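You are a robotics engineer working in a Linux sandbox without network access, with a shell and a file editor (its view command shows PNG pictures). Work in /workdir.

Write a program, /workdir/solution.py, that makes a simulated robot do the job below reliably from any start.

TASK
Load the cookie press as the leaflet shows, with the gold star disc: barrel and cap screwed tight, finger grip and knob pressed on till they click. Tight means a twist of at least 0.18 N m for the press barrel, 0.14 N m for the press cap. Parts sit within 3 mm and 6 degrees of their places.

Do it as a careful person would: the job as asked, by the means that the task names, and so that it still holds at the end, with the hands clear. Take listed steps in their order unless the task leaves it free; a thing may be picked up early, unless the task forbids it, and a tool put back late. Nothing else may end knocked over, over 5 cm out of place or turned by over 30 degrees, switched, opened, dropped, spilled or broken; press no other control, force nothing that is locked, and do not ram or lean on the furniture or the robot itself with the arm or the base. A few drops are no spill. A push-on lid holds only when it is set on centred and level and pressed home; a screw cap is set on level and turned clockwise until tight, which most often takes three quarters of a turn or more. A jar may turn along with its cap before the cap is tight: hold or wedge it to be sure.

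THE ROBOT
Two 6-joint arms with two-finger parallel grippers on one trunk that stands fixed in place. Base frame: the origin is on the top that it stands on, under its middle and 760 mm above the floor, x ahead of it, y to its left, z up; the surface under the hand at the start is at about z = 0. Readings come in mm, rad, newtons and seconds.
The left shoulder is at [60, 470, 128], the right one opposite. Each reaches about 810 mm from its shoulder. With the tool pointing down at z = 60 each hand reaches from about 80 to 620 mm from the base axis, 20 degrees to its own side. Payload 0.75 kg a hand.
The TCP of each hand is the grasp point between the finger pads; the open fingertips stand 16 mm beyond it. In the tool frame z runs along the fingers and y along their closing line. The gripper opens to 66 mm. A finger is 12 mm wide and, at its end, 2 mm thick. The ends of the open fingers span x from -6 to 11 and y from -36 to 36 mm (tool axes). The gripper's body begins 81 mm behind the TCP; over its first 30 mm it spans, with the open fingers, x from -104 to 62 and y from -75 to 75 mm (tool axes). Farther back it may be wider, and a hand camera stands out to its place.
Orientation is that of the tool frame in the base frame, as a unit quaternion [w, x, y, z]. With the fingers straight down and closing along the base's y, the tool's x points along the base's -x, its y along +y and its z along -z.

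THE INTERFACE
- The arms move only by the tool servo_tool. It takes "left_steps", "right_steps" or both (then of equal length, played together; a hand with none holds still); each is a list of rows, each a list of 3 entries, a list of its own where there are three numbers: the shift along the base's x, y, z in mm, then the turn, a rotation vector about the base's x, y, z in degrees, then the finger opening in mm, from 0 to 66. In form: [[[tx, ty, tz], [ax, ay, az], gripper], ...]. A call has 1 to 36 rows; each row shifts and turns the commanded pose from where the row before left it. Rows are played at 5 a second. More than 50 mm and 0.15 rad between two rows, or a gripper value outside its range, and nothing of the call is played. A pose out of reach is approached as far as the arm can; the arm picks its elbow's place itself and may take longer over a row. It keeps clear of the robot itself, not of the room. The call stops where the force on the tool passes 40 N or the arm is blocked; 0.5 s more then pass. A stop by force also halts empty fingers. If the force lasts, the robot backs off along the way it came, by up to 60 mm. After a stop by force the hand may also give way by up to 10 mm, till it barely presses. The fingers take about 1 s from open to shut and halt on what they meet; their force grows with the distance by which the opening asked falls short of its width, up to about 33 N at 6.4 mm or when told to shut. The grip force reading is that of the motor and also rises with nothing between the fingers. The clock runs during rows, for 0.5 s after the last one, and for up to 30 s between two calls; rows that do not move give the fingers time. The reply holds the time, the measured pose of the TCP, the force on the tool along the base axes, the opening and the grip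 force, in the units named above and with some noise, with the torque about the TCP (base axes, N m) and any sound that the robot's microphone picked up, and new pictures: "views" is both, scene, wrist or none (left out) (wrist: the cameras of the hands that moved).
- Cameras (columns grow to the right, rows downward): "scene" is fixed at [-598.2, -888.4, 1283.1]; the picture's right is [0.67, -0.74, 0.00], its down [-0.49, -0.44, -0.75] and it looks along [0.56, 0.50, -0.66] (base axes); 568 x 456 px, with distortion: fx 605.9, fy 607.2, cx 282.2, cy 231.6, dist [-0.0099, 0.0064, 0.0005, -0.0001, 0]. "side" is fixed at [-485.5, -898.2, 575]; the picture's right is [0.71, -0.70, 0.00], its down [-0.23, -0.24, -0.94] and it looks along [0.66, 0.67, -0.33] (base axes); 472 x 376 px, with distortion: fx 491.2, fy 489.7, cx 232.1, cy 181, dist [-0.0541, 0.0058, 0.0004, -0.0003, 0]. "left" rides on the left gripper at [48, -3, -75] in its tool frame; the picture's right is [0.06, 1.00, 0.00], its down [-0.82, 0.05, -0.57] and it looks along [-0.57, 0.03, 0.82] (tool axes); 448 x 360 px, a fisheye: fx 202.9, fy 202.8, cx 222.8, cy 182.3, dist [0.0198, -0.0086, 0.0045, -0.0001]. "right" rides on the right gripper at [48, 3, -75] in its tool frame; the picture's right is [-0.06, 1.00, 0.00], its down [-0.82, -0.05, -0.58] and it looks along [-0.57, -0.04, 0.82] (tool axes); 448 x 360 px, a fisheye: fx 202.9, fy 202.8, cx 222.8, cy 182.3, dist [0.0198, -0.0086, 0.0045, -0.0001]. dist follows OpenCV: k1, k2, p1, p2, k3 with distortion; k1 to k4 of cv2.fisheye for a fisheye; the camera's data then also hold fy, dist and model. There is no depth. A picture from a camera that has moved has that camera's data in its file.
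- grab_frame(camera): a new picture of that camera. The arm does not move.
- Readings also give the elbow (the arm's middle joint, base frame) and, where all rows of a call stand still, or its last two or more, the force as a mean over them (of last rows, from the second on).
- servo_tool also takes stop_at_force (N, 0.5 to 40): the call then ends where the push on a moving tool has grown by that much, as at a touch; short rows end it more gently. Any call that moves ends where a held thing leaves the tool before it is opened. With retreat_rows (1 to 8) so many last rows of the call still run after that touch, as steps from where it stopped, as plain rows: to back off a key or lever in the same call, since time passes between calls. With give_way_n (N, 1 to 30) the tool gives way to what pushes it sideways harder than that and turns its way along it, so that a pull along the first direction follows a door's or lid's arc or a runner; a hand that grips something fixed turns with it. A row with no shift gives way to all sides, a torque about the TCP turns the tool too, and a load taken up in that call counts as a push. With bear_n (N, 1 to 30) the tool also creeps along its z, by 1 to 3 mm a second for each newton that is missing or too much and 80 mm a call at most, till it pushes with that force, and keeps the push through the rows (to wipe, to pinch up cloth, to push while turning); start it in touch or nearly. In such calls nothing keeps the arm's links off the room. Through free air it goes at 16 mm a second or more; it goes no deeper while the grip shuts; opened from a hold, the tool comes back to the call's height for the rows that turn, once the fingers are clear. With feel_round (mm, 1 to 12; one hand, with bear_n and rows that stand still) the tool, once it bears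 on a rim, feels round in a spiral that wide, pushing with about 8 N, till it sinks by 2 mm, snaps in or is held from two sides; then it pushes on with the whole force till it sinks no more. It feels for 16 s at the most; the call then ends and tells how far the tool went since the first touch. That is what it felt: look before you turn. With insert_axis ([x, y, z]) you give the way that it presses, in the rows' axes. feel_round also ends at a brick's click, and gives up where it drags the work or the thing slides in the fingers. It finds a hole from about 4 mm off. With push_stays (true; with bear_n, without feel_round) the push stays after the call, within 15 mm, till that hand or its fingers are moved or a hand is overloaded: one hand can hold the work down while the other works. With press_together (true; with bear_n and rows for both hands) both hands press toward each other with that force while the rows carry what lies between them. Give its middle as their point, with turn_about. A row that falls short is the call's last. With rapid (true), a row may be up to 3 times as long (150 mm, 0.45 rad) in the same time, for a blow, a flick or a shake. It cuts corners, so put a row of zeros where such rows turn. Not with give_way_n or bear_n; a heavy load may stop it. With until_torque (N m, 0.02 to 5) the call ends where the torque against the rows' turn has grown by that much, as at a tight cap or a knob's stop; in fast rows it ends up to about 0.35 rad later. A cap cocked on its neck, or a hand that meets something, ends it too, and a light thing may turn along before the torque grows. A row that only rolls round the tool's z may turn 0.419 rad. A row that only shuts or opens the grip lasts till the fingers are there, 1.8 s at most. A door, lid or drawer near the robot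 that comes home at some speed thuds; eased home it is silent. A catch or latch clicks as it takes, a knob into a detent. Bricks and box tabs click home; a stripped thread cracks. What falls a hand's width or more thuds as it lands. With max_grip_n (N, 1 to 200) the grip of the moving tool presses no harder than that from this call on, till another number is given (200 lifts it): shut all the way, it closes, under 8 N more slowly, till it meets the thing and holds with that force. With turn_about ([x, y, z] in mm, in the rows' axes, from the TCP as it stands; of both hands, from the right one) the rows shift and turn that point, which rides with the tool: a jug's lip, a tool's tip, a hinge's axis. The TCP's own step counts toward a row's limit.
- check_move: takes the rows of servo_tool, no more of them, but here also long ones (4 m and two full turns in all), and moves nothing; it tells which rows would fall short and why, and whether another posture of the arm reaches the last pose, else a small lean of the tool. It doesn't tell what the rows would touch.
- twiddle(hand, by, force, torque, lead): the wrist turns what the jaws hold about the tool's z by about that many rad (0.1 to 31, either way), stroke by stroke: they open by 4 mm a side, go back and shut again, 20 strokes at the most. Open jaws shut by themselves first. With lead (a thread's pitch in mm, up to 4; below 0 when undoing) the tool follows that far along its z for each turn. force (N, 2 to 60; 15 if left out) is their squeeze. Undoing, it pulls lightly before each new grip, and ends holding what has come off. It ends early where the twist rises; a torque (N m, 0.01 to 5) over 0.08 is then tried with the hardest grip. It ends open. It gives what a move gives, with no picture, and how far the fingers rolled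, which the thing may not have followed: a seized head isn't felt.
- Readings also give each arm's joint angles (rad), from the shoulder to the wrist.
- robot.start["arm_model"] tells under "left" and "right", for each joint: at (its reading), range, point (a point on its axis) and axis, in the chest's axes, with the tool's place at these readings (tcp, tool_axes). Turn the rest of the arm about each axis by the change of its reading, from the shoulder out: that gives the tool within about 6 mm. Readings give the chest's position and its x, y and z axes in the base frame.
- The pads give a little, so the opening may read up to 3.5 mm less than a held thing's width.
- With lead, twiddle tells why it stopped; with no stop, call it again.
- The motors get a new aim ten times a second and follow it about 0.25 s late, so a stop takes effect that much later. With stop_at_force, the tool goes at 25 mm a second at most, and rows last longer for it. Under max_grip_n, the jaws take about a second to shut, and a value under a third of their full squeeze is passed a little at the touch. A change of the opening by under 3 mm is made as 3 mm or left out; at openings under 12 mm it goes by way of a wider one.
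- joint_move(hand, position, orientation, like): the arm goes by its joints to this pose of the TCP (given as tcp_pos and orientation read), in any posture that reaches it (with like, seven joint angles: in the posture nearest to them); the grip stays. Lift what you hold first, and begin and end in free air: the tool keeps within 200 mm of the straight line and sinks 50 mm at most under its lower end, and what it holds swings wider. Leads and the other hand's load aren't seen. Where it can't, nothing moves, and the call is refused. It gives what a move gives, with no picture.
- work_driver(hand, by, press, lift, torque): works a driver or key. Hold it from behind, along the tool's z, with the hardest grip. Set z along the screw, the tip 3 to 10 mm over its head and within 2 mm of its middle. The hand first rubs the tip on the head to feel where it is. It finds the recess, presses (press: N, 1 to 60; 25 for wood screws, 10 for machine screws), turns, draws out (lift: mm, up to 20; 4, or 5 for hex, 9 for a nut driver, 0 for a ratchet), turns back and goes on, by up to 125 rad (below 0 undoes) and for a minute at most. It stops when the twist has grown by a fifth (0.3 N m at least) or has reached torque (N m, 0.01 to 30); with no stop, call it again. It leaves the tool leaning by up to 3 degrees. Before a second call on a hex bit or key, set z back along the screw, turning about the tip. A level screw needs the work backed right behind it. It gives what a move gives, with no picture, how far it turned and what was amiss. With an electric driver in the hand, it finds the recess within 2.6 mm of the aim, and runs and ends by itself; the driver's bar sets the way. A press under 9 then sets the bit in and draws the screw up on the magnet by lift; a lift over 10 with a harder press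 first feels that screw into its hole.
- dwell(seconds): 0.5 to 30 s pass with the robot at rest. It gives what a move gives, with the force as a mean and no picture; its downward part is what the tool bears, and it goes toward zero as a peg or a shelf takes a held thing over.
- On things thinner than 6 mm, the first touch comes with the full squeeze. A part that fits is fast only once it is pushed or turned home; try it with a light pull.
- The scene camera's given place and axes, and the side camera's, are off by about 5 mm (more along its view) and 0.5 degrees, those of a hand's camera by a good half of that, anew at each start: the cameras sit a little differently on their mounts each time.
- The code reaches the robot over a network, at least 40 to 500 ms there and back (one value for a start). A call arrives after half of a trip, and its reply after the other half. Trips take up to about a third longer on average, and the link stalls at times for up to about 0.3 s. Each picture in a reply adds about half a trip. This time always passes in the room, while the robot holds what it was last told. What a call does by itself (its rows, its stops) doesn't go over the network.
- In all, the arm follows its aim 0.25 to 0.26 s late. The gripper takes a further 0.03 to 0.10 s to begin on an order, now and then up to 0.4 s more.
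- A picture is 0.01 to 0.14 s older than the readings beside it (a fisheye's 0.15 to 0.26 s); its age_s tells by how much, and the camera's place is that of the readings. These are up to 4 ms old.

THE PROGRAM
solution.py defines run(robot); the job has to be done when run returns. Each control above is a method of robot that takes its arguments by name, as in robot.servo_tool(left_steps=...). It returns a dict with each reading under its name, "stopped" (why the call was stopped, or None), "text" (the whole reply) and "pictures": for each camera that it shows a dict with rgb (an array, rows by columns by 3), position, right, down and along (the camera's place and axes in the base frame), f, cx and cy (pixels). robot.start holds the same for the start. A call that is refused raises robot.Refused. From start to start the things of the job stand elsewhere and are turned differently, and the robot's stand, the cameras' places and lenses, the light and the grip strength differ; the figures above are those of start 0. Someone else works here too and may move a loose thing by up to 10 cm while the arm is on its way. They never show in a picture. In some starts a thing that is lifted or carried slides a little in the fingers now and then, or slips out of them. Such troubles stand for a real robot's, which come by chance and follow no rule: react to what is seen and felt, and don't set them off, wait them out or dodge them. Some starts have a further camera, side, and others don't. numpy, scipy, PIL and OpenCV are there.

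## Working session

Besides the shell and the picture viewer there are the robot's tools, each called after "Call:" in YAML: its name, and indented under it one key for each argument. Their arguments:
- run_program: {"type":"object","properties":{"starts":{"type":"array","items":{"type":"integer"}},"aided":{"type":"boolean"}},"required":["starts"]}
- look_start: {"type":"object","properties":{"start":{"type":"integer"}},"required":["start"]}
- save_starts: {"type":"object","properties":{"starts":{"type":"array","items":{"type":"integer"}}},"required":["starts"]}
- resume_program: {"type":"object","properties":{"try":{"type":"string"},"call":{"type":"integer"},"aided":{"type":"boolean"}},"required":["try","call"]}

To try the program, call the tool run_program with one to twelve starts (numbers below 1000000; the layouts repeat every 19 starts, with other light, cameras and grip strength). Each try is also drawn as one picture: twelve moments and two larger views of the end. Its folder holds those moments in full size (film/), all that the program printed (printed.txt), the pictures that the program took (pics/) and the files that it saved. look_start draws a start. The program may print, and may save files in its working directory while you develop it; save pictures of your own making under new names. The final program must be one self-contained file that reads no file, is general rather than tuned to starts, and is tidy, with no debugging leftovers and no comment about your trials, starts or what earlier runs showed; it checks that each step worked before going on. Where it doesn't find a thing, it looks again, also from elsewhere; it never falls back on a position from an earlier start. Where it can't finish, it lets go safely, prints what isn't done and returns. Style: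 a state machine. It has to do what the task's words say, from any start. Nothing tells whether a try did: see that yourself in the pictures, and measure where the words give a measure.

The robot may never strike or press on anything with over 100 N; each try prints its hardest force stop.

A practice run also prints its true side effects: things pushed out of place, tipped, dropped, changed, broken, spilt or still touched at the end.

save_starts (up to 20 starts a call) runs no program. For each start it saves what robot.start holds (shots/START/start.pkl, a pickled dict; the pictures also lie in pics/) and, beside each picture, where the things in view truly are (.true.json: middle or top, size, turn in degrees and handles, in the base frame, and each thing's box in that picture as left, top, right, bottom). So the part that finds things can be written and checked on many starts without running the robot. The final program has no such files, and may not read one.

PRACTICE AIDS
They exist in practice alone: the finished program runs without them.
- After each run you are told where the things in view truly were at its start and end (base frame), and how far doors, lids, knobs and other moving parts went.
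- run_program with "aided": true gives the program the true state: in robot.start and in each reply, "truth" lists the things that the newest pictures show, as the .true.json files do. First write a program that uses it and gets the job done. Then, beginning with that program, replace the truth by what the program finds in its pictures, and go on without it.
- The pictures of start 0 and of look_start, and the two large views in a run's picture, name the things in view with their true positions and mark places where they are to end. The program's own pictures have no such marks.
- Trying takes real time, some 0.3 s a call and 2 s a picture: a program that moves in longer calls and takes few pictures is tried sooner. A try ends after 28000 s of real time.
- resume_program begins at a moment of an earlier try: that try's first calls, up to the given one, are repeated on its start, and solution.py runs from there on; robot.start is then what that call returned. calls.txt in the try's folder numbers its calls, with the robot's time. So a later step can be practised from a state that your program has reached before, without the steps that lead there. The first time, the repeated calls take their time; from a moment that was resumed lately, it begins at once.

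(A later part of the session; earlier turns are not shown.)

```bash
cd /workdir; cat src/e_world.py src/f_search.py
```

```text
# ---------------------------------------------------------------- things and where they are

# Colours as ranges of lightness, redness and yellowness over the board's own.
COPPER = ((-1.2, 0.19, -0.45), (0.6, 0.5, -0.14))
GOLD = ((-0.9, -0.08, 0.23), (0.8, 0.2, 0.5))
SILVER = ((-0.5, -0.3, -0.16), (0.9, -0.06, -0.04))
STEEL = ((-1.5, -0.3, -0.1), (0.7, -0.09, 0.02))
PALE = ((-0.5, -0.1, 0.08), (0.7, 0.05, 0.19))
WHITE = ((0.0, -0.22, -0.02), (0.7, -0.11, 0.06))
BLACK = ((-2.0, -0.15, -0.16), (-1.05, 0.02, 0.02))
SLATE = ((-1.5, -0.22, -0.1), (-0.6, -0.08, 0.02))

# Ways for a part to rest: its tilts in degrees, points on it that show its colour, and points round it that don't.
Rest = namedtuple("Rest", "tilts inside outside")


def standing(inside, outside, tilts=(0,)):
    return Rest(tilts, rings(*inside), rings(*outside))


def lying(tilts, radius, bottom, top):
    inside = [(0, y * radius, z) for y in (-0.5, 0, 0.5) for z in np.linspace(bottom + 3, top - 3, 6)]
    beside = [(0, y * (radius + 9), z) for y in (-1, 1) for z in np.linspace(bottom, top, 4)]
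    beyond = [(0, y * radius, z) for y in (-0.6, 0.6) for z in (bottom - 10, top + 10)]
    return Rest(tilts, np.array(inside), np.array(beside + beyond))


def bars(apart, height):
    return np.array([(x, y, height) for x in (-40, -30, -20, 20, 30, 40) for y in (-apart, apart)], float)


def spread(sideways, upward=0.0, lean=0.0, twist=0.0):
    return np.array([sideways, sideways, upward, lean * DEG, lean * DEG, twist * DEG])


class Thing:
    """A rigid thing whose pose is estimated relative to its carrier: the room, a hand or another thing."""

    def __init__(self, belief, name, shape, contrast, colour=None, *rests):
        self.belief, self.name, self.shape, self.colour, self.rests = belief, name, shape, colour, rests
        self.contrast = np.array(contrast)
        self.block = belief.add(np.zeros(6))
        self.carrier = self.base = self.lost_at = None

    def put(self, where, sigma, carrier=None):
        """Start the estimate afresh."""
        self.carrier = carrier
        self.belief.fade(self.block, 0.0, np.zeros(6))
        self.base = self.base_for(where)
        self.loosen(sigma)

    def base_for(self, where):
        relative = where if self.carrier is None else inverse(self.carrier.pose) @ where
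        return relative @ inverse(offset(self.belief.mean[self.block]))

    def loosen(self, sigma):
        """Allow for shifts along and turns about the base's axes; a held thing turns about the pinch."""
        pivot = apply(self.carrier.pose, PINCH) if isinstance(self.carrier, Arm) else self.place
        motions = np.linalg.solve(twists(self.place, self.pose[:3, :3]), twists(pivot)) * sigma
        self.belief.cov[self.block, self.block] += motions @ motions.T

    def lose(self):
        self.lost_at = self.place
        self.carrier = self.base = None

    @property
    def root(self):
        return self.carrier.root if isinstance(self.carrier, Thing) else self

    @property
    def known(self):
        return self.root.base is not None

    @property
    def relative(self):
        return self.base @ offset(self.belief.mean[self.block])

    @property
    def pose(self):
        return self.relative if self.carrier is None else self.carrier.pose @ self.relative

    @property
    def place(self):
        return self.pose[:3, 3]

    @property
    def top(self):
        return apply(self.pose, self.shape.corners)[:, 2].max()

    def at(self, height):
        return apply(self.pose, UP * height)

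    def sensitivity(self):
        result = np.zeros((6, len(self.belief.mean))) if self.carrier is None else self.carrier.sensitivity()
        where = self.pose
        result[:, self.block] = twists(where[:3, 3], where[:3, :3] @ turn(-self.belief.mean[self.block][3:]))
        return result


class Match:
    """The edges that a picture shows near one outline, as a measurement of its pose from the camera."""
    EDGE_NOISE = 0.7

    def __init__(self, picture, outline, sensitivity, cov, contrast, widest, reach, depth_doubt=0.0):
        points, eye = outline[:, :3], picture.camera[:3, 3]
        pixels, normals = picture.trace(outline)
        middle = points.mean(0)
        self.sensitivity = np.linalg.solve(twists(middle), sensitivity)
        scale = picture.focal[0] / np.linalg.norm(points - eye, axis=1)

        def planes(moved):
            at = pixels + normals * moved[:, None]
            plane = unit(np.cross(picture.rays(at + normals[:, ::-1] * [-1, 1]), picture.rays(at))) * scale[:, None]
            return np.c_[plane, np.cross(points - middle, plane)], np.sum(plane * (points - eye), 1)

        rows = planes(np.zeros(len(points)))[0]
        doubt = 3 * np.percentile(np.sqrt(np.sum(rows @ (self.sensitivity @ cov @ self.sensitivity.T) * rows, 1)), 80)
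        slide, self.reach = min(widest, doubt), float(np.clip(doubt, 1.5, reach))
        moved, strength = picture.find_edges(pixels, normals, slide if slide > self.reach else 0, self.reach, contrast)
        self.rows, self.misfit = planes(moved)
        self.strength, self.clarity = np.tanh(strength / 0.2), outline[:, 9]
        size = np.linalg.norm(points - middle, axis=1).mean()
        sight, pixel = unit(middle - eye), 1 / np.median(scale)
        self.floor = np.diag([(0.05 + 0.2 * pixel) ** 2] * 3 + [(0.25 * pixel / size) ** 2] * 3)
        depth_doubt += 0.2 * pixel / size * np.linalg.norm(middle - eye)
        self.floor[:3, :3] += np.outer(sight, sight) * depth_doubt ** 2

    def residual(self, step):
        return self.misfit + self.rows @ (self.sensitivity @ step)

    def evidence(self, step, scale):
        """Information matrix and gradient over the belief, with stray edges weighted down."""
        weights = self.strength * np.sqrt(self.clarity) / (1 + (self.residual(step) / scale) ** 2)
        weights /= self.EDGE_NOISE ** 2
        information = self.rows.T @ (self.rows * weights[:, None])
        damping = self.sensitivity.T @ np.linalg.inv(np.eye(6) + information @ self.floor)
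        return damping @ information @ self.sensitivity, damping @ (self.rows.T @ (weights * self.misfit))

    def agreement(self, step):
        return np.average((self.strength > 0.3) & (abs(self.residual(step)) < 0.9), weights=self.clarity)


def best_step(matches, cov, expected):
    """The change of the unknowns that suits the matches best, and the factor by which their covariance shrinks."""
    step, gain = 0 * expected, np.eye(len(cov))
    for scale in (4.0, 2.0, 1.0, 0.5, 0.35, 0.35) if matches else ():
        information, gradient = map(sum, zip(*(match.evidence(step, scale * match.reach) for match in matches)))
        gain = np.linalg.inv(np.eye(len(cov)) + cov @ information)
        step = gain @ (expected - cov @ gradient)
    return step, gain


class World:
    """The board and the parts, and the looks that keep track of them."""
    FEWEST_POINTS = 10
    AGREED = 0.45
    HELD_DEPTH_DOUBT = 2.0                             # a held part is always seen alike, so errors don't average out
    PASSES = ((18, 4), (4, 3), (0, 2), (0, 1.5))       # how far an outline may slide, and each point snap, in pixels

    def __init__(self, arms, belief):
        self.arms, self.belief = arms, belief
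        self.board = Thing(belief, "board", BOARD, (1, 1, 1))
        self.parts = [
            Thing(belief, "foot", FOOT, (0.6, 2, 1.5), COPPER, standing([(27, 20)], [(42, 8), (9, 8)])),
            Thing(belief, "star disc", DISC, (0.5, 1, 2), GOLD, standing([(19, 2)], [(31, 0)])),
            Thing(belief, "other disc", DISC, (0.5, 2, 1), SILVER, standing([(19, 2)], [(31, 0)])),
            Thing(belief, "barrel", BARREL, (1, 2, 1.5), STEEL, standing([(18, 115)], [(31, 115), (31, 0)]),
                  lying((90,), 25, 0, 115)),
            Thing(belief, "dough", DOUGH, (1, 1.5, 2.5), PALE, standing([(13, 78), (10, 15)], [(29, 76), (29, 2)]),
                  lying((90,), 21, 0, 78)),
            Thing(belief, "plunger", PLUNGER, (1, 2, 1), WHITE, standing([(16, 8)], [(30, 4)]),
                  lying((100,), 22, 0, 8)),
            Thing(belief, "cap", CAP, (0.6, 2, 1.5), COPPER, standing([(23, 15), (13, 16)], [(38, 8)], (0, 143, 180)),
                  lying((90,), 29, 0, 15)),
            Thing(belief, "finger grip", GRIP, (1, 1, 0.5), BLACK, Rest((0, 180), bars(4, 9), bars(19, 8))),
            Thing(belief, "knob", KNOB, (1, 1, 0.5), SLATE, standing([(11, 23)], [(24, 23)], (0, 180)),
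                  lying((68, 90), 17, 10, 31)),
        ]
        (self.foot, self.star, self.clover, self.barrel, self.dough, self.plunger, self.cap, self.grip,
         self.knob) = self.parts
        self.disc_stands = []

    @property
    def known_parts(self):
        return [part for part in self.parts if part.known]

    @property
    def press(self):
        """The foot and all that has been put on it."""
        return [part for part in self.parts if part.root is self.foot]

    @property
    def press_top(self):
        return max(part.top for part in self.press)

    def hidden(self, outline, picture, owner):
        """Which points of an outline a part or the other arm hides from the camera."""
        points, eye = outline[:, :3], picture.camera[:3, 3]
        result = np.zeros(len(points), bool)
        for part in self.known_parts:
            to_part, shape = inverse(part.pose), part.shape
            starts = apply(to_part, points + 0.3 * outline[:, 6:9] * (part is owner))
            rays = unit(apply(to_part, eye) - starts)
            middle, size = UP * shape.height / 2, np.hypot(shape.radius, shape.height / 2)
            nearest = np.sum((middle - starts) * rays, 1)
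            close = np.linalg.norm(starts + rays * nearest[:, None] - middle, axis=1) < size
            steps = np.maximum(nearest[close, None] + np.arange(-size, size, 1.0), 1.0)
            result[close] |= shape.contains(starts[close, None] + rays[close, None] * steps[..., None]).any(1)
        for other in self.arms:
            if other is not picture.arm:
                spheres = other.spheres(other.angles, other.width)
                rays, length = unit(points - eye), np.linalg.norm(points - eye, axis=1)
                depth = np.clip(rays @ (spheres[:, :3] - eye).T, 0, length[:, None] - 3)
                gap = np.linalg.norm(eye + rays[:, None] * depth[..., None] - spheres[:, :3], axis=2)
                result |= (gap < spheres[:, 3] + 1).any(1)
        return result

    def outline(self, thing, picture):
        """The stretches of a thing's outline that the picture should show, in the base frame."""
        where, arm = thing.pose, picture.arm
        eye = apply(inverse(where), picture.camera[:3, 3])
        step = 10.0 if thing is self.board else np.clip(np.linalg.norm(eye - UP * thing.shape.height / 2) / 60, 1.5, 4)
        rows = placed(where, thing.shape.outline(eye, step))
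        rows = rows[~self.hidden(rows, picture, thing)]
        if thing is arm.held is self.dough:
            squash = np.diag([1, min(1, (arm.width + 0.5) / (2 * DOUGH.radius)), 1, 1])
            rows = placed(arm.pose @ squash @ inverse(arm.pose), rows)
        return rows[picture.shows(picture.project(rows[:, :3]))]

    def outline_if(self, part, where, picture):
        base, part.base = part.base, part.base_for(where)
        outline = self.outline(part, picture)
        part.base = base
        return outline

    def support(self, part, where, pictures):
        """How much of the part's outline the pictures show if it is there."""
        shown, expected = 0.0, 0.0
        for picture in pictures:
            outline = self.outline_if(part, where, picture)
            if len(outline) >= self.FEWEST_POINTS:
                strength = picture.find_edges(*picture.trace(outline), 2, 1.2, part.contrast)[1]
                shown += np.tanh(strength / 0.15) @ outline[:, 9] ** 2
                expected += np.sum(outline[:, 9] ** 2)
        return shown / max(expected, 2 * self.FEWEST_POINTS)

    def track_slide(self, picture):
        """Follow a held part that has slid down between the fingers."""
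        arm, part = picture.arm, picture.arm.held
        spare = part.top - apply(arm.pose, FINGERTIP)[:, 2].min()
        places = [shifted(part.pose, -UP * slide) for slide in np.arange(0, max(spare, 0) + 3, 1.5)]
        support = [self.support(part, where, [picture]) for where in places]
        if max(support) > support[0] + 0.12:
            part.put(places[np.argmax(support)], spread(1.5, 1.5, 3, 3), arm)

    def matches(self, picture, things, widest, reach):
        picture.locate()
        arm, own, cov = picture.arm, picture.arm.camera_sensitivity(), self.belief.cov
        result = {}
        for thing in things:
            outline = self.outline(thing, picture)
            if len(outline) >= self.FEWEST_POINTS:
                result[thing] = Match(picture, outline, thing.sensitivity() - own, cov, thing.contrast, widest, reach,
                                      self.HELD_DEPTH_DOUBT * (thing is arm.held))
        for side in (-1, 1) if arm.held is None and arm.width > 25 else ():
            outline = placed(arm.pose, finger_outline(side, arm.width))
            result[side] = Match(picture, outline, arm.sensitivity() - own, cov, [0.6, 0, 0], widest, reach)
        return result

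    def fit(self, picture, things, passes, start=None):
        """Iterated Kalman update. Returns the new covariance and how well each outline agrees."""
        belief = self.belief
        prior = belief.mean.copy()
        belief.mean = prior if start is None else start
        for widest, reach in passes:
            matches = self.matches(picture, things, widest, reach)
            step, gain = best_step(matches.values(), belief.cov, prior - belief.mean)
            belief.mean = belief.mean + step
        cov = gain @ belief.cov
        return (cov + cov.T) / 2, {thing: match.agreement(step) for thing, match in matches.items()}

    def absorb(self, picture):
        """Learn from a picture, leaving out what isn't where it should be. Returns the agreement of each thing."""
        if picture.arm.held is not None:
            self.track_slide(picture)
        things, prior = [self.board] + self.known_parts, self.belief.mean.copy()
        cov, agreement = self.fit(picture, things, self.PASSES)
        doubtful = [part for part in self.parts if agreement.get(part, 1.0) < self.AGREED]
        if doubtful:
            self.belief.mean = prior
            cov, again = self.fit(picture, [thing for thing in things if thing not in doubtful], self.PASSES)
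            agreement.update(again)
        self.belief.cov = cov
        for part in doubtful:
            if part.carrier is None or part is picture.arm.held:
                sigma = spread(6, twist=8) if part.carrier is None else spread(3, 4, 5)
                agreement[part] = self.refit(picture, part, sigma, agreement[part])
        picture.locate()
        return agreement

    def refit(self, picture, part, sigma, agreement):
        """Try whether a part fits clearly better a little way off. Returns its agreement."""
        belief = self.belief
        before = belief.mean.copy(), belief.cov.copy()
        part.loosen(sigma)
        belief.cov, again = self.fit(picture, [part], self.PASSES)
        if again.get(part, 0.0) > max(0.5, agreement + 0.15):
            return again[part]
        belief.mean, belief.cov = before
        return agreement


# ---------------------------------------------------------------- finding things

def search_board(picture):
    """Rough pose of the board, its x to the left: the rectangle whose inside is richer in colour than its outside."""
    cell, half = 5.0, 60
    xs, ys = np.arange(-100, 600, cell), np.arange(-550, 600, cell)
    pixels = picture.project(np.stack(np.broadcast_arrays(xs[:, None], ys, BOARD_TOP), -1))
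    richness = picture.sample(pixels, picture.colour) @ np.float32([0.15, 2.5, 1.0])
    seen = picture.shows(pixels).astype(np.float32)
    around = cv2.GaussianBlur(richness * seen, (0, 0), 8) / (cv2.GaussianBlur(seen, (0, 0), 8) + 1e-3)
    contrast = np.tanh((richness - around) / 0.06) * seen
    grid = np.stack(np.meshgrid(*[np.arange(-half, half + 1) * cell] * 2, indexing="ij"), -1)
    best = (-np.inf, None)
    for yaw in np.arange(0, 180, 3) * DEG:
        depth = (BOARD_HALF - abs(grid @ turn(UP * yaw)[:2, :2])).min(-1)
        kernel = (depth / 14 * np.exp(-0.5 * (depth / 14) ** 2)).astype(np.float32)
        score = cv2.filter2D(contrast, -1, kernel, borderType=cv2.BORDER_CONSTANT)
        row, column = np.unravel_index(score.argmax(), score.shape)
        if score.max() > best[0]:
            best = (score.max(), pose([xs[row], ys[column], 0], turn(UP * yaw)))
    return best[1]


def best_draw(outlines, sensitivity, cov, count):
    """The draw of the unknowns whose motion lays the outlines, one for each picture, best on the edges."""
    best, random = np.zeros(len(cov)), np.random.default_rng(0)
    for scale, blur in ((1.1, 3.0), (0.35, 2.5), (0.12, 1.5)):
        draws = best + scale * random.multivariate_normal(0 * best, cov, count, method="eigh", check_valid="ignore")
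        motions, scores = (draws @ sensitivity.T)[:, None], np.zeros(count)
        for picture, outline in outlines.items():
            if len(outline):
                points, normals = outline[:, :3], picture.trace(outline)[1]
                smooth = cv2.GaussianBlur(picture.colour * np.float32([0.5, 2, 1.5]), (0, 0), blur)
                pixels = picture.project(points + motions[..., :3] + np.cross(motions[..., 3:], points))
                slope = sum(picture.sample(pixels, cv2.Sobel(smooth, -1, 1 - i, i)) * normals[:, i, None] for i in (0, 1))
                scores += np.sum(np.tanh(np.linalg.norm(slope, axis=-1) * blur / 0.8) * picture.shows(pixels), 1)
        best = draws[scores.argmax()]
    return best


def anchor(world, picture):
    """Tie an arm's first picture to the board, if the board's edges confirm it."""
    belief, board, arm = world.belief, world.board, picture.arm
    before = belief.mean.copy(), belief.cov.copy(), board.base
    belief.cov, _ = world.fit(picture, [], ((26, 5), (6, 4), (0, 3), (0, 1.5)))
    picture.locate()
    things = [board] + world.known_parts
    if board.known:
        outline = np.vstack([world.outline(thing, picture)[::3] for thing in things])
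        start = belief.mean + best_draw({picture: outline}, board.sensitivity() - arm.camera_sensitivity(),
                                        belief.cov, 5000)
        passes = ((8, 4), (0, 3), (0, 2), (0, 1.5))
    else:
        board.put(search_board(picture), spread(40, twist=8))
        start, passes = None, [(0, reach) for reach in (12, 9, 6, 4, 3, 2, 1.5)]
    belief.cov, agreement = world.fit(picture, things, passes, start)
    arm.anchored = agreement.get(board, 0) > 0.55
    if not arm.anchored:
        belief.mean, belief.cov, board.base = before
    picture.locate()


Offer = namedtuple("Offer", "score part where")


class Search:
    """Looks for parts on and around the board, in several pictures at once."""
    SOFTNESS = np.array([0.15, 0.025, 0.025])
    DISC_STAND = 8.0

    def __init__(self, world, pictures):
        self.world, self.pictures = world, pictures
        flat = np.stack(np.meshgrid(*[np.arange(-half, half, 4.0) for half in BOARD_HALF + 130]), -1).reshape(-1, 2)
        self.beyond = (abs(flat) - BOARD_HALF).max(1)
        self.ground = apply(world.board.pose, np.c_[flat, BOARD_TOP * (self.beyond < 0)])
        self.colours = []
        for picture in pictures:
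            pixels = picture.project(self.ground[self.beyond < 0])
            board = np.median(picture.sample(pixels[picture.shows(pixels)], picture.colour), 0)
            self.colours.append(picture.colour - board)

    def likeness(self, part):
        """For each picture, how much each pixel is of the part's colour."""
        beyond = [(colours - np.clip(colours, *part.colour)) / self.SOFTNESS for colours in self.colours]
        return [np.exp(-0.5 * np.square(image).sum(-1)).astype(np.float32) for image in beyond]

    def mean(self, images, places, probes):
        """The mean of the images over the probes round each place, as far as they are in view."""
        total, count = 0.0, 0.0
        for picture, image in zip(self.pictures, images):
            pixels = picture.project(places[:, None] + probes)
            shown = picture.shows(pixels)
            total, count = total + (picture.sample(pixels, image) * shown).sum(1), count + shown.sum(1)
        return total / np.maximum(count, 1.3 * len(probes))

    def patches(self, part, rest, tilt_angle, likeness):
        """The poses, for one way to rest, at which the part's colour shows best."""
        axes, heart = turn([0, tilt_angle, 0]), rest.inside.mean(0)
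        height = ((heart - part.shape.corners) @ axes[2]).max() + self.DISC_STAND * (part.shape is DISC)
        places = self.ground[self.beyond < (0 if part.lost_at is None else np.inf)] + UP * height
        nearby = [cv2.dilate(image, np.ones((31, 31))) for image in likeness]
        places = places[self.mean(nearby, places, np.zeros((1, 3))) > 0.4]
        if not len(places):
            return
        symmetric = part.shape is not GRIP and abs(axes[2, 2]) > 0.99
        turns = [turn(UP * yaw * DEG) @ axes for yaw in range(0, 1 if symmetric else 360, 10)]
        scores = np.array([self.mean(likeness, places, (rest.inside - heart) @ axes.T) *
                           (1 - self.mean(likeness, places, (rest.outside - heart) @ axes.T)) for axes in turns])
        for _ in range(5 if symmetric else 12):
            way, spot = np.unravel_index(scores.argmax(), scores.shape)
            if scores[way, spot] < 0.15:
                return
            yield scores[way, spot], pose(places[spot], turns[way]) @ pose(-heart)
            alike = abs(wrapped(np.arange(len(turns)) - way, 36)) < 5
            scores[np.ix_(alike, np.linalg.norm(places - places[spot], axis=1) < 25)] = 0

    def settled(self, part, where, heart):
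        """The pose nearby, at the same height and tilt, at which the part's outline lies on the pictures' edges."""
        cov = np.diag(spread(4, twist=8) ** 2)
        outlines = {picture: self.world.outline_if(part, where, picture) for picture in self.pictures}
        move = turned_about(heart, best_draw(outlines, twists(heart), 1.5 * cov, 200)[3:])
        for widest, reach in ((7, 3), (3, 2.5), (0, 2), (0, 1.5)):
            matches = [Match(picture, placed(move, outline), twists(heart), cov, part.contrast, widest, reach)
                       for picture, outline in outlines.items() if len(outline) >= World.FEWEST_POINTS]
            step = best_step(matches, cov, np.zeros(6))[0]
            move = shifted(turned_about(heart, step[3:]), step[:3]) @ move
        return move @ where

    def offers(self, part):
        """Poses that the part may have, scored by colour and outline. Only a lost part may have fallen over."""
        likeness = self.likeness(part)
        for rest in part.rests:
            for degrees in rest.tilts:
                if degrees and part.lost_at is None:
                    continue
                for colour, where in self.patches(part, rest, degrees * DEG, likeness):
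                    where = self.settled(part, where, apply(where, rest.inside.mean(0)))
                    strayed = 0 if part.lost_at is None else np.linalg.norm(where[:2, 3] - part.lost_at[:2])
                    chance = (1 - degrees / 1500) * (1 - 0.2 * min(strayed / 300, 1) ** 2)
                    yield Offer(chance * np.sqrt(colour) * self.world.support(part, where, self.pictures), part, where)

    def find(self, wanted):
        """Give each wanted part the best pose that no other part explains."""
        for score, part, where in sorted((o for part in wanted for o in self.offers(part)), key=lambda o: -o.score):
            middle = apply(where, UP * part.shape.height / 2)
            taken = [other.at(other.shape.height / 2) for other in self.world.known_parts]
            if score < 0.42 or part.known or any(np.linalg.norm((middle - other)[:2]) < 28 for other in taken):
                continue
            if part.shape in (BARREL, DOUGH) and tilt(where) > 1 and (part.lost_at - middle) @ where[:3, 2] > 0:
                where = turned_about(middle, UP * np.pi) @ where       # it fell away from where its lower end was
            astray = part.shape is DISC and part.lost_at is not None    # it may be off its stand, or lean on it
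            part.put(where, spread(5, 5, 10) if astray else spread(4, 0.1, 0.05, 5))
            if part.shape is DISC and not astray:
                self.world.disc_stands.append(part.place)


def take_stock(world, pictures):
    """Search for the loose parts that the pictures don't confirm. Returns which those were."""
    for part in world.known_parts:
        if part.carrier is None and world.support(part, part.pose, pictures) < World.AGREED:
            part.lose()
    unconfirmed = [part for part in world.parts if part.base is None]
    if unconfirmed:
        Search(world, pictures).find(unconfirmed)
    return unconfirmed
```

```bash
cd /workdir; cat src/g_plan.py
```

```text
# ---------------------------------------------------------------- the leaflet

State = Enum("State", "BEGIN SURVEY PLAN PICK STAND CARRY FIT DROP SCREW PRESS CHECK RECOVER FINISH END")

# Where a part is pinched: the height on it, and its width there.
Hold = namedtuple("Hold", "height width")

# An opening on the way home: the height lead on the held part has to pass a height on another thing by some depth.
Gate = namedtuple("Gate", "thing height lead depth")

# One picture of the leaflet: the part ends at the height seat on what takes it. It is carried by hold with
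# the fingers leaning by no more than lean degrees, stood up by balance, and screwed by firm_hold up to torque.
Step = namedtuple("Step", "part onto seat ending hold balance lean gates squeeze torque firm_hold",
                  defaults=(200, None, None))


def leaflet(world):
    foot, barrel, plunger, cap = world.foot, world.barrel, world.plunger, world.cap

    def top_of(thing, depth, lead=0):
        return Gate(thing, thing.shape.height, lead, depth)

    return [
        Step(world.star, foot, 12, State.DROP, Hold(2, 49), Hold(2, 49), 20, [top_of(foot, np.inf)], squeeze=20),
        Step(barrel, foot, 14, State.SCREW, Hold(58, 50), Hold(76, 50), 0, [top_of(foot, 2.5)],
             torque=0.18, firm_hold=Hold(34, 50)),
        Step(world.dough, barrel, 0, State.DROP, Hold(60, 38), Hold(50, 38), 10, [top_of(barrel, np.inf)], squeeze=6),
        Step(plunger, barrel, 78, State.DROP, Hold(70, 9), Hold(72, 9), 40, [top_of(barrel, 34)]),
        Step(cap, barrel, 103, State.SCREW, Hold(23, 21), Hold(9, 57), 30,
             [top_of(plunger, 30, lead=15), top_of(barrel, 2.5)], torque=0.14, firm_hold=Hold(23, 21)),
        Step(world.grip, cap, 16, State.PRESS, Hold(7, 32), Hold(6, 32), 20, [top_of(plunger, 15), top_of(cap, 3)]),
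        Step(world.knob, plunger, 96, State.PRESS, Hold(23, 35), Hold(22, 35), 40, [top_of(plunger, 3)]),
    ]


# ---------------------------------------------------------------- planning

Stop = namedtuple("Stop", "angles place room")
Choice = namedtuple("Choice", "cost axes")

# How an arm takes a part, with the tool's axes for picking it, for standing it on a spot and for fitting it.
# Without axes for fitting, the part is only fetched to the spot.
Grasp = namedtuple("Grasp", "cost arm hold picking spot standing fitting")


def pinching(place, axes, point=PINCH):
    """The pose of a tool that has this point of it at the place."""
    return pose(place, axes) @ pose(-point)


def cheapest(choices):
    return min(choices, key=lambda choice: choice.cost, default=Choice(np.inf, None))


def underside(shape, where):
    """The point under a part's middle, level with its lowest corner."""
    corners = apply(where, shape.corners)
    return np.r_[apply(where, UP * shape.height / 2)[:2], corners[:, 2].min()]


def skin(shape, where):
    """Small spheres that stand for a part."""
    points = rings(*((radius, height) for radius, *ends in shape.hull for height in np.linspace(*ends, 3)))
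    points = apply(where, np.vstack([points, points[:12] / 2]))
    return np.c_[points, np.full(len(points), 2.0)]


def gap_between(spheres, others):
    return (np.linalg.norm(spheres[:, None, :3] - others[:, :3], axis=2) - spheres[:, 3:] - others[:, 3]).min()


def shortfall(value, wanted, scale):
    return (max(wanted - value, 0) / scale) ** 2


class Planner:
    """Chooses grasps, poses and ways that keep a hand clear of the parts and over the board."""
    ROOM = 20.0
    HOVER = 35.0                                     # of the fingers over a part that they are about to take
    SHOULDER_LIFT = np.array([0, -1, 0, 0, 0, 0])    # raises the hand even at the end of its reach
    YAWS = np.arange(0, 360, 12) * DEG
    ROD_PINCH = np.array([2.0, 0.0, 3.0])
    ROD_HOLD = Hold(72, 9)

    def __init__(self, world):
        self.world = world

    # -- room

    def clearance(self, spheres, ignored=()):
        """The least gap between the spheres and the parts that stand about."""
        gaps = [100.0]
        for part in self.world.known_parts:
            if part not in ignored:
                local = apply(inverse(part.pose), spheres[:, :3])
                radius, bottom, top = part.shape.hull.T[:, :, None]
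                across = np.maximum(np.hypot(local[:, 0], local[:, 1]) - radius, 0)
                along = np.maximum(np.maximum(bottom - local[:, 2], local[:, 2] - top), 0)
                gaps.append((np.hypot(across, along) - spheres[:, 3]).min())
        return min(gaps)

    def elbow_room(self, arm, spheres):
        return min(gap_between(spheres, other.spheres(other.angles, other.width)) - 15
                   for other in self.world.arms if other is not arm)

    def room(self, arm, angles):
        """The clearance of the arm and its load in a posture."""
        spheres = arm.spheres(angles, arm.width)
        if arm.held is not None:
            spheres = np.vstack([spheres, skin(arm.held.shape, arm.true_chain(angles)[0] @ arm.held.relative)])
        return min(self.clearance(spheres, [arm.held]), self.elbow_room(arm, spheres),
                   (spheres[:, 2] - spheres[:, 3]).min() - BOARD_TOP)

    def overhang(self, goal):
        """How far the hand stands out over the board's edge, where other things may stand."""
        spheres = hand_spheres(66)
        local = apply(inverse(self.world.board.pose) @ goal, spheres[:, :3])
        return ((abs(local[:, :2]) - BOARD_HALF).max(1) + spheres[:, 3]).max()

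    # -- poses and grasps

    def cost(self, arm, goal, rise, ignored, roll):
        """How awkward it is to come straight down on the goal from so much higher."""
        low = arm.posture(goal)
        high = None if low is None else arm.posture(shifted(goal, UP * rise))
        if high is None:
            return np.inf
        gap = np.inf
        for angles in (low, (low + high) / 2, high, high + 0.04 * self.SHOULDER_LIFT):
            spheres = arm.spheres(angles, 66)
            body = spheres[FINGER_SPHERES:]
            gap = min(gap, self.clearance(spheres, ignored), self.elbow_room(arm, spheres),
                      (body[:, 2] - body[:, 3]).min() - BOARD_TOP)
            if gap < 2:
                return np.inf
        return (shortfall(gap, 22, 4) + shortfall(15, self.overhang(goal), 15) + shortfall(low[2], 0.9, 0.2) +
                shortfall(high[2], 0.9, 0.2) + 0.3 * (high[5] - roll) ** 2 + 2 * high[3] ** 2)

    def best_axes(self, arm, place, top, offers, ignored, roll=0.0):
        """The best of the offered axes for a tool that comes down to a place from the height top."""
        return cheapest(Choice(self.cost(arm, pinching(place, axes), top - place[2], ignored, roll), axes)
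                        for axes in offers)

    def best_pick(self, arm, part, where, hold, lean, swing):
        """The best axes for pinching a part so that the fingers have this lean after a swing toward upright."""
        if 5 * DEG < tilt(where) < 175 * DEG:
            ways = [(heading(where[:3, 2] * side), side) for side in (-1, 1)]
        else:
            along_wings = heading(where[:3, 0]) + np.array([-15, 0, 15, 165, 180, 195]) * DEG
            ways = product(along_wings if part.shape is GRIP else self.YAWS, (-1, 1) if swing > 1 else (0,))
        return self.best_axes(arm, apply(where, UP * hold.height),
                              apply(where, part.shape.corners)[:, 2].max() + self.HOVER,
                              [tool_axes(yaw, lean - swing * side) for yaw, side in ways],
                              self.world.press if part in self.world.press else [part])

    def fitting_grasps(self, arm, step):
        """Ways to take the part and fit it without letting go."""
        part, first, last = step.part, step.gates[0], step.gates[-1]
        low = last.thing.at(last.height - last.lead + max(step.hold.height - last.depth, 0))
        top = first.thing.at(first.height + step.hold.height + 30)[2]
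        for lean in np.arange(0, step.lean + 1, 10) * DEG if tilt(part.pose) < 35 * DEG else ():
            pick = self.best_pick(arm, part, part.pose, step.hold, lean, tilt(part.pose))
            if pick.cost < np.inf:
                fit = self.best_axes(arm, low, top, [tool_axes(yaw, lean) for yaw in self.YAWS], self.world.press,
                                     roll=2.7 * (step.ending is State.SCREW and lean == 0))
                yield Grasp(pick.cost + fit.cost + (lean / (15 * DEG)) ** 2, arm, step.hold, pick.axes, part.place,
                            righting(part.pose) @ pick.axes, fit.axes)

    def fetching_grasps(self, step):
        """Ways to stand up a part that has fallen over or is out of reach, or to lay it more handily first."""
        part, hold, spots = step.part, step.balance, self.free_spots(step.part)
        swing = min(tilt(part.pose), 100 * DEG)
        height = UP * (hold.height if tilt(part.pose) < 120 * DEG else part.shape.radius)
        stands = []
        for arm, lean in product(self.world.arms, np.arange(-50, 91, 10) * DEG):
            offers = [tool_axes(yaw, lean) for yaw in self.YAWS[::2]]
            choices = [self.best_axes(arm, spot + height, spot[2] + height[2] + 70, offers, [part]) for spot in spots]
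            best = np.argmin([choice.cost for choice in choices])
            if choices[best].cost < np.inf and abs(abs(lean) - swing) < 65 * DEG:
                stands.append((arm, lean, spots[best], choices[best]))

        def standing_grasps(where):
            for arm, lean, spot, stand in stands:
                pick = self.best_pick(arm, part, where, hold, lean, swing)
                yield Grasp(pick.cost + stand.cost, arm, hold, pick.axes, spot, stand.axes, None)

        yield from standing_grasps(part.pose)
        for grasp, where in self.laying_grasps(part, hold, spots) if 35 * DEG < tilt(part.pose) < 175 * DEG else ():
            yield grasp._replace(cost=grasp.cost + 10 + cheapest(standing_grasps(where)).cost)

    def laying_grasps(self, part, hold, spots):
        """Ways to lay a lying part down elsewhere, each with the pose that it then has."""
        under = underside(part.shape, part.pose)
        for arm in self.world.arms:
            pick = cheapest(self.best_pick(arm, part, part.pose, hold, lean * DEG, 0) for lean in (-15, 0, 15, 30))
            for spot, yaw in product(spots, self.YAWS[::3]) if pick.cost < np.inf else ():
                move = pose(spot, turn(UP * yaw)) @ pose(-under)
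                place = apply(move, part.at(hold.height))
                lay = self.best_axes(arm, place, place[2] + 70, [move[:3, :3] @ pick.axes], [part])
                if lay.cost < np.inf and self.clearance(skin(part.shape, move @ part.pose), [part]) > 10:
                    yield Grasp(pick.cost + lay.cost, arm, hold, pick.axes, spot, lay.axes, None), move @ part.pose

    def free_spots(self, part):
        """A few spots on the board with the most room round them, rather near its middle."""
        grid = np.array([(along, across, BOARD_TOP) for along in range(-140, 181, 20) for across in range(-70, 71, 20)])
        spots = apply(self.world.board.pose, grid)
        merit = np.array([min(self.clearance(np.r_[spot, 0][None], [part]), 70) for spot in spots])
        merit -= 0.1 * np.linalg.norm(grid[:, :2], axis=1)
        for stand in self.world.disc_stands:
            merit -= np.maximum(70 - np.linalg.norm(spots - stand, axis=1), 0)
        chosen = []
        for _ in range(3):
            chosen.append(spots[merit.argmax()])
            merit[np.linalg.norm(spots - chosen[-1], axis=1) < 50] = -np.inf
        return chosen

    def bracing_axes(self, arm, other_hand):
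        """The tool's axes for reaching the plunger's rod from the side, under the spheres of the other hand."""
        def cost(axes):
            goal = pinching(self.world.plunger.at(self.ROD_HOLD.height), axes, self.ROD_PINCH)
            angles = arm.posture(goal)
            if angles is None:
                return np.inf
            return (shortfall(gap_between(arm.spheres(angles, 40), other_hand), 27, 4) +
                    shortfall(angles[4], 0.8, 0.2) + shortfall(15, self.overhang(goal), 15))

        return min((tool_axes(yaw * DEG, lean * DEG) for yaw in range(30, 160, 8) for lean in (52, 60, 68)), key=cost)

    # -- ways

    def hazard(self, arm, start, end):
        """The detour that it is worth to avoid the straight way between two stops, for passing close to things."""
        count = int(np.linalg.norm(end.place - start.place) / 12 + abs(end.angles - start.angles).max() / 0.15) + 3
        total = 0.0
        for angles in arm.line(start.angles, end.angles, np.linspace(0, 1, count)[1:-1]):
            room = self.room(arm, angles)
            if room < min(start.room, end.room, 12) - 3:
                return np.inf
            total += shortfall(room, self.ROOM, 0.6)
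        return total

    def stops(self, arm, goal):
        """The start, the goal, and free places above and around both."""
        start, ends = arm.pose, [arm.angles, arm.posture(goal)]
        if ends[1] is None:
            raise Trouble(f"the {arm.side} hand can't reach its goal")
        poses = [shifted(end, UP * rise) for end in (start, goal) for rise in range(25, 260, 25)]
        poses += [shifted(end, by) for end, other in ((start, goal), (goal, start))
                  for by in rings((85, 0), (85, other[2, 3] - end[2, 3]), (60, 60))]
        farthest = max(self.overhang(start), self.overhang(goal), 15) + 1
        postures = ends + [arm.posture(p) for p in poses if self.overhang(p) < farthest]
        postures += [end + lift * self.SHOULDER_LIFT for end in ends for lift in (0.1, 0.2, 0.3, 0.4)]
        stops = [Stop(angles, arm.true_chain(angles)[0][:3, 3], self.room(arm, angles))
                 for angles in postures if angles is not None]
        return stops[:2] + [stop for stop in stops[2:] if stop.room > self.ROOM]

    def route(self, arm, goal, longest_leg):
        """Postures along the best free way to the goal. A leg's hazard is worked out once it looks promising."""
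        stops = self.stops(arm, goal)
        places = np.array([stop.place for stop in stops])
        apart = np.linalg.norm(places[:, None] - places, axis=2)
        queue, reached = [(apart[0, 1], True, [0])], set()
        while queue and queue[0][0] < np.inf:
            cost, weighed, way = heappop(queue)
            last = way[-1]
            if last in reached:
                continue
            if not weighed:
                heappush(queue, (cost + self.hazard(arm, stops[way[-2]], stops[last]), True, way))
            elif last == 1:
                legs = [(stops[a].angles, stops[b].angles, np.linspace(0, 1, int(apart[a, b] / longest_leg) + 2)[1:])
                        for a, b in zip(way, way[1:])]
                return [angles for leg in legs for angles in arm.line(*leg)]
            else:
                reached.add(last)
                for stop, detour in enumerate(apart[last] + apart[1] - apart[last, 1] + 30):
                    heappush(queue, (cost + detour, False, way + [stop]))
        raise Trouble(f"the {arm.side} hand finds no free way")
```

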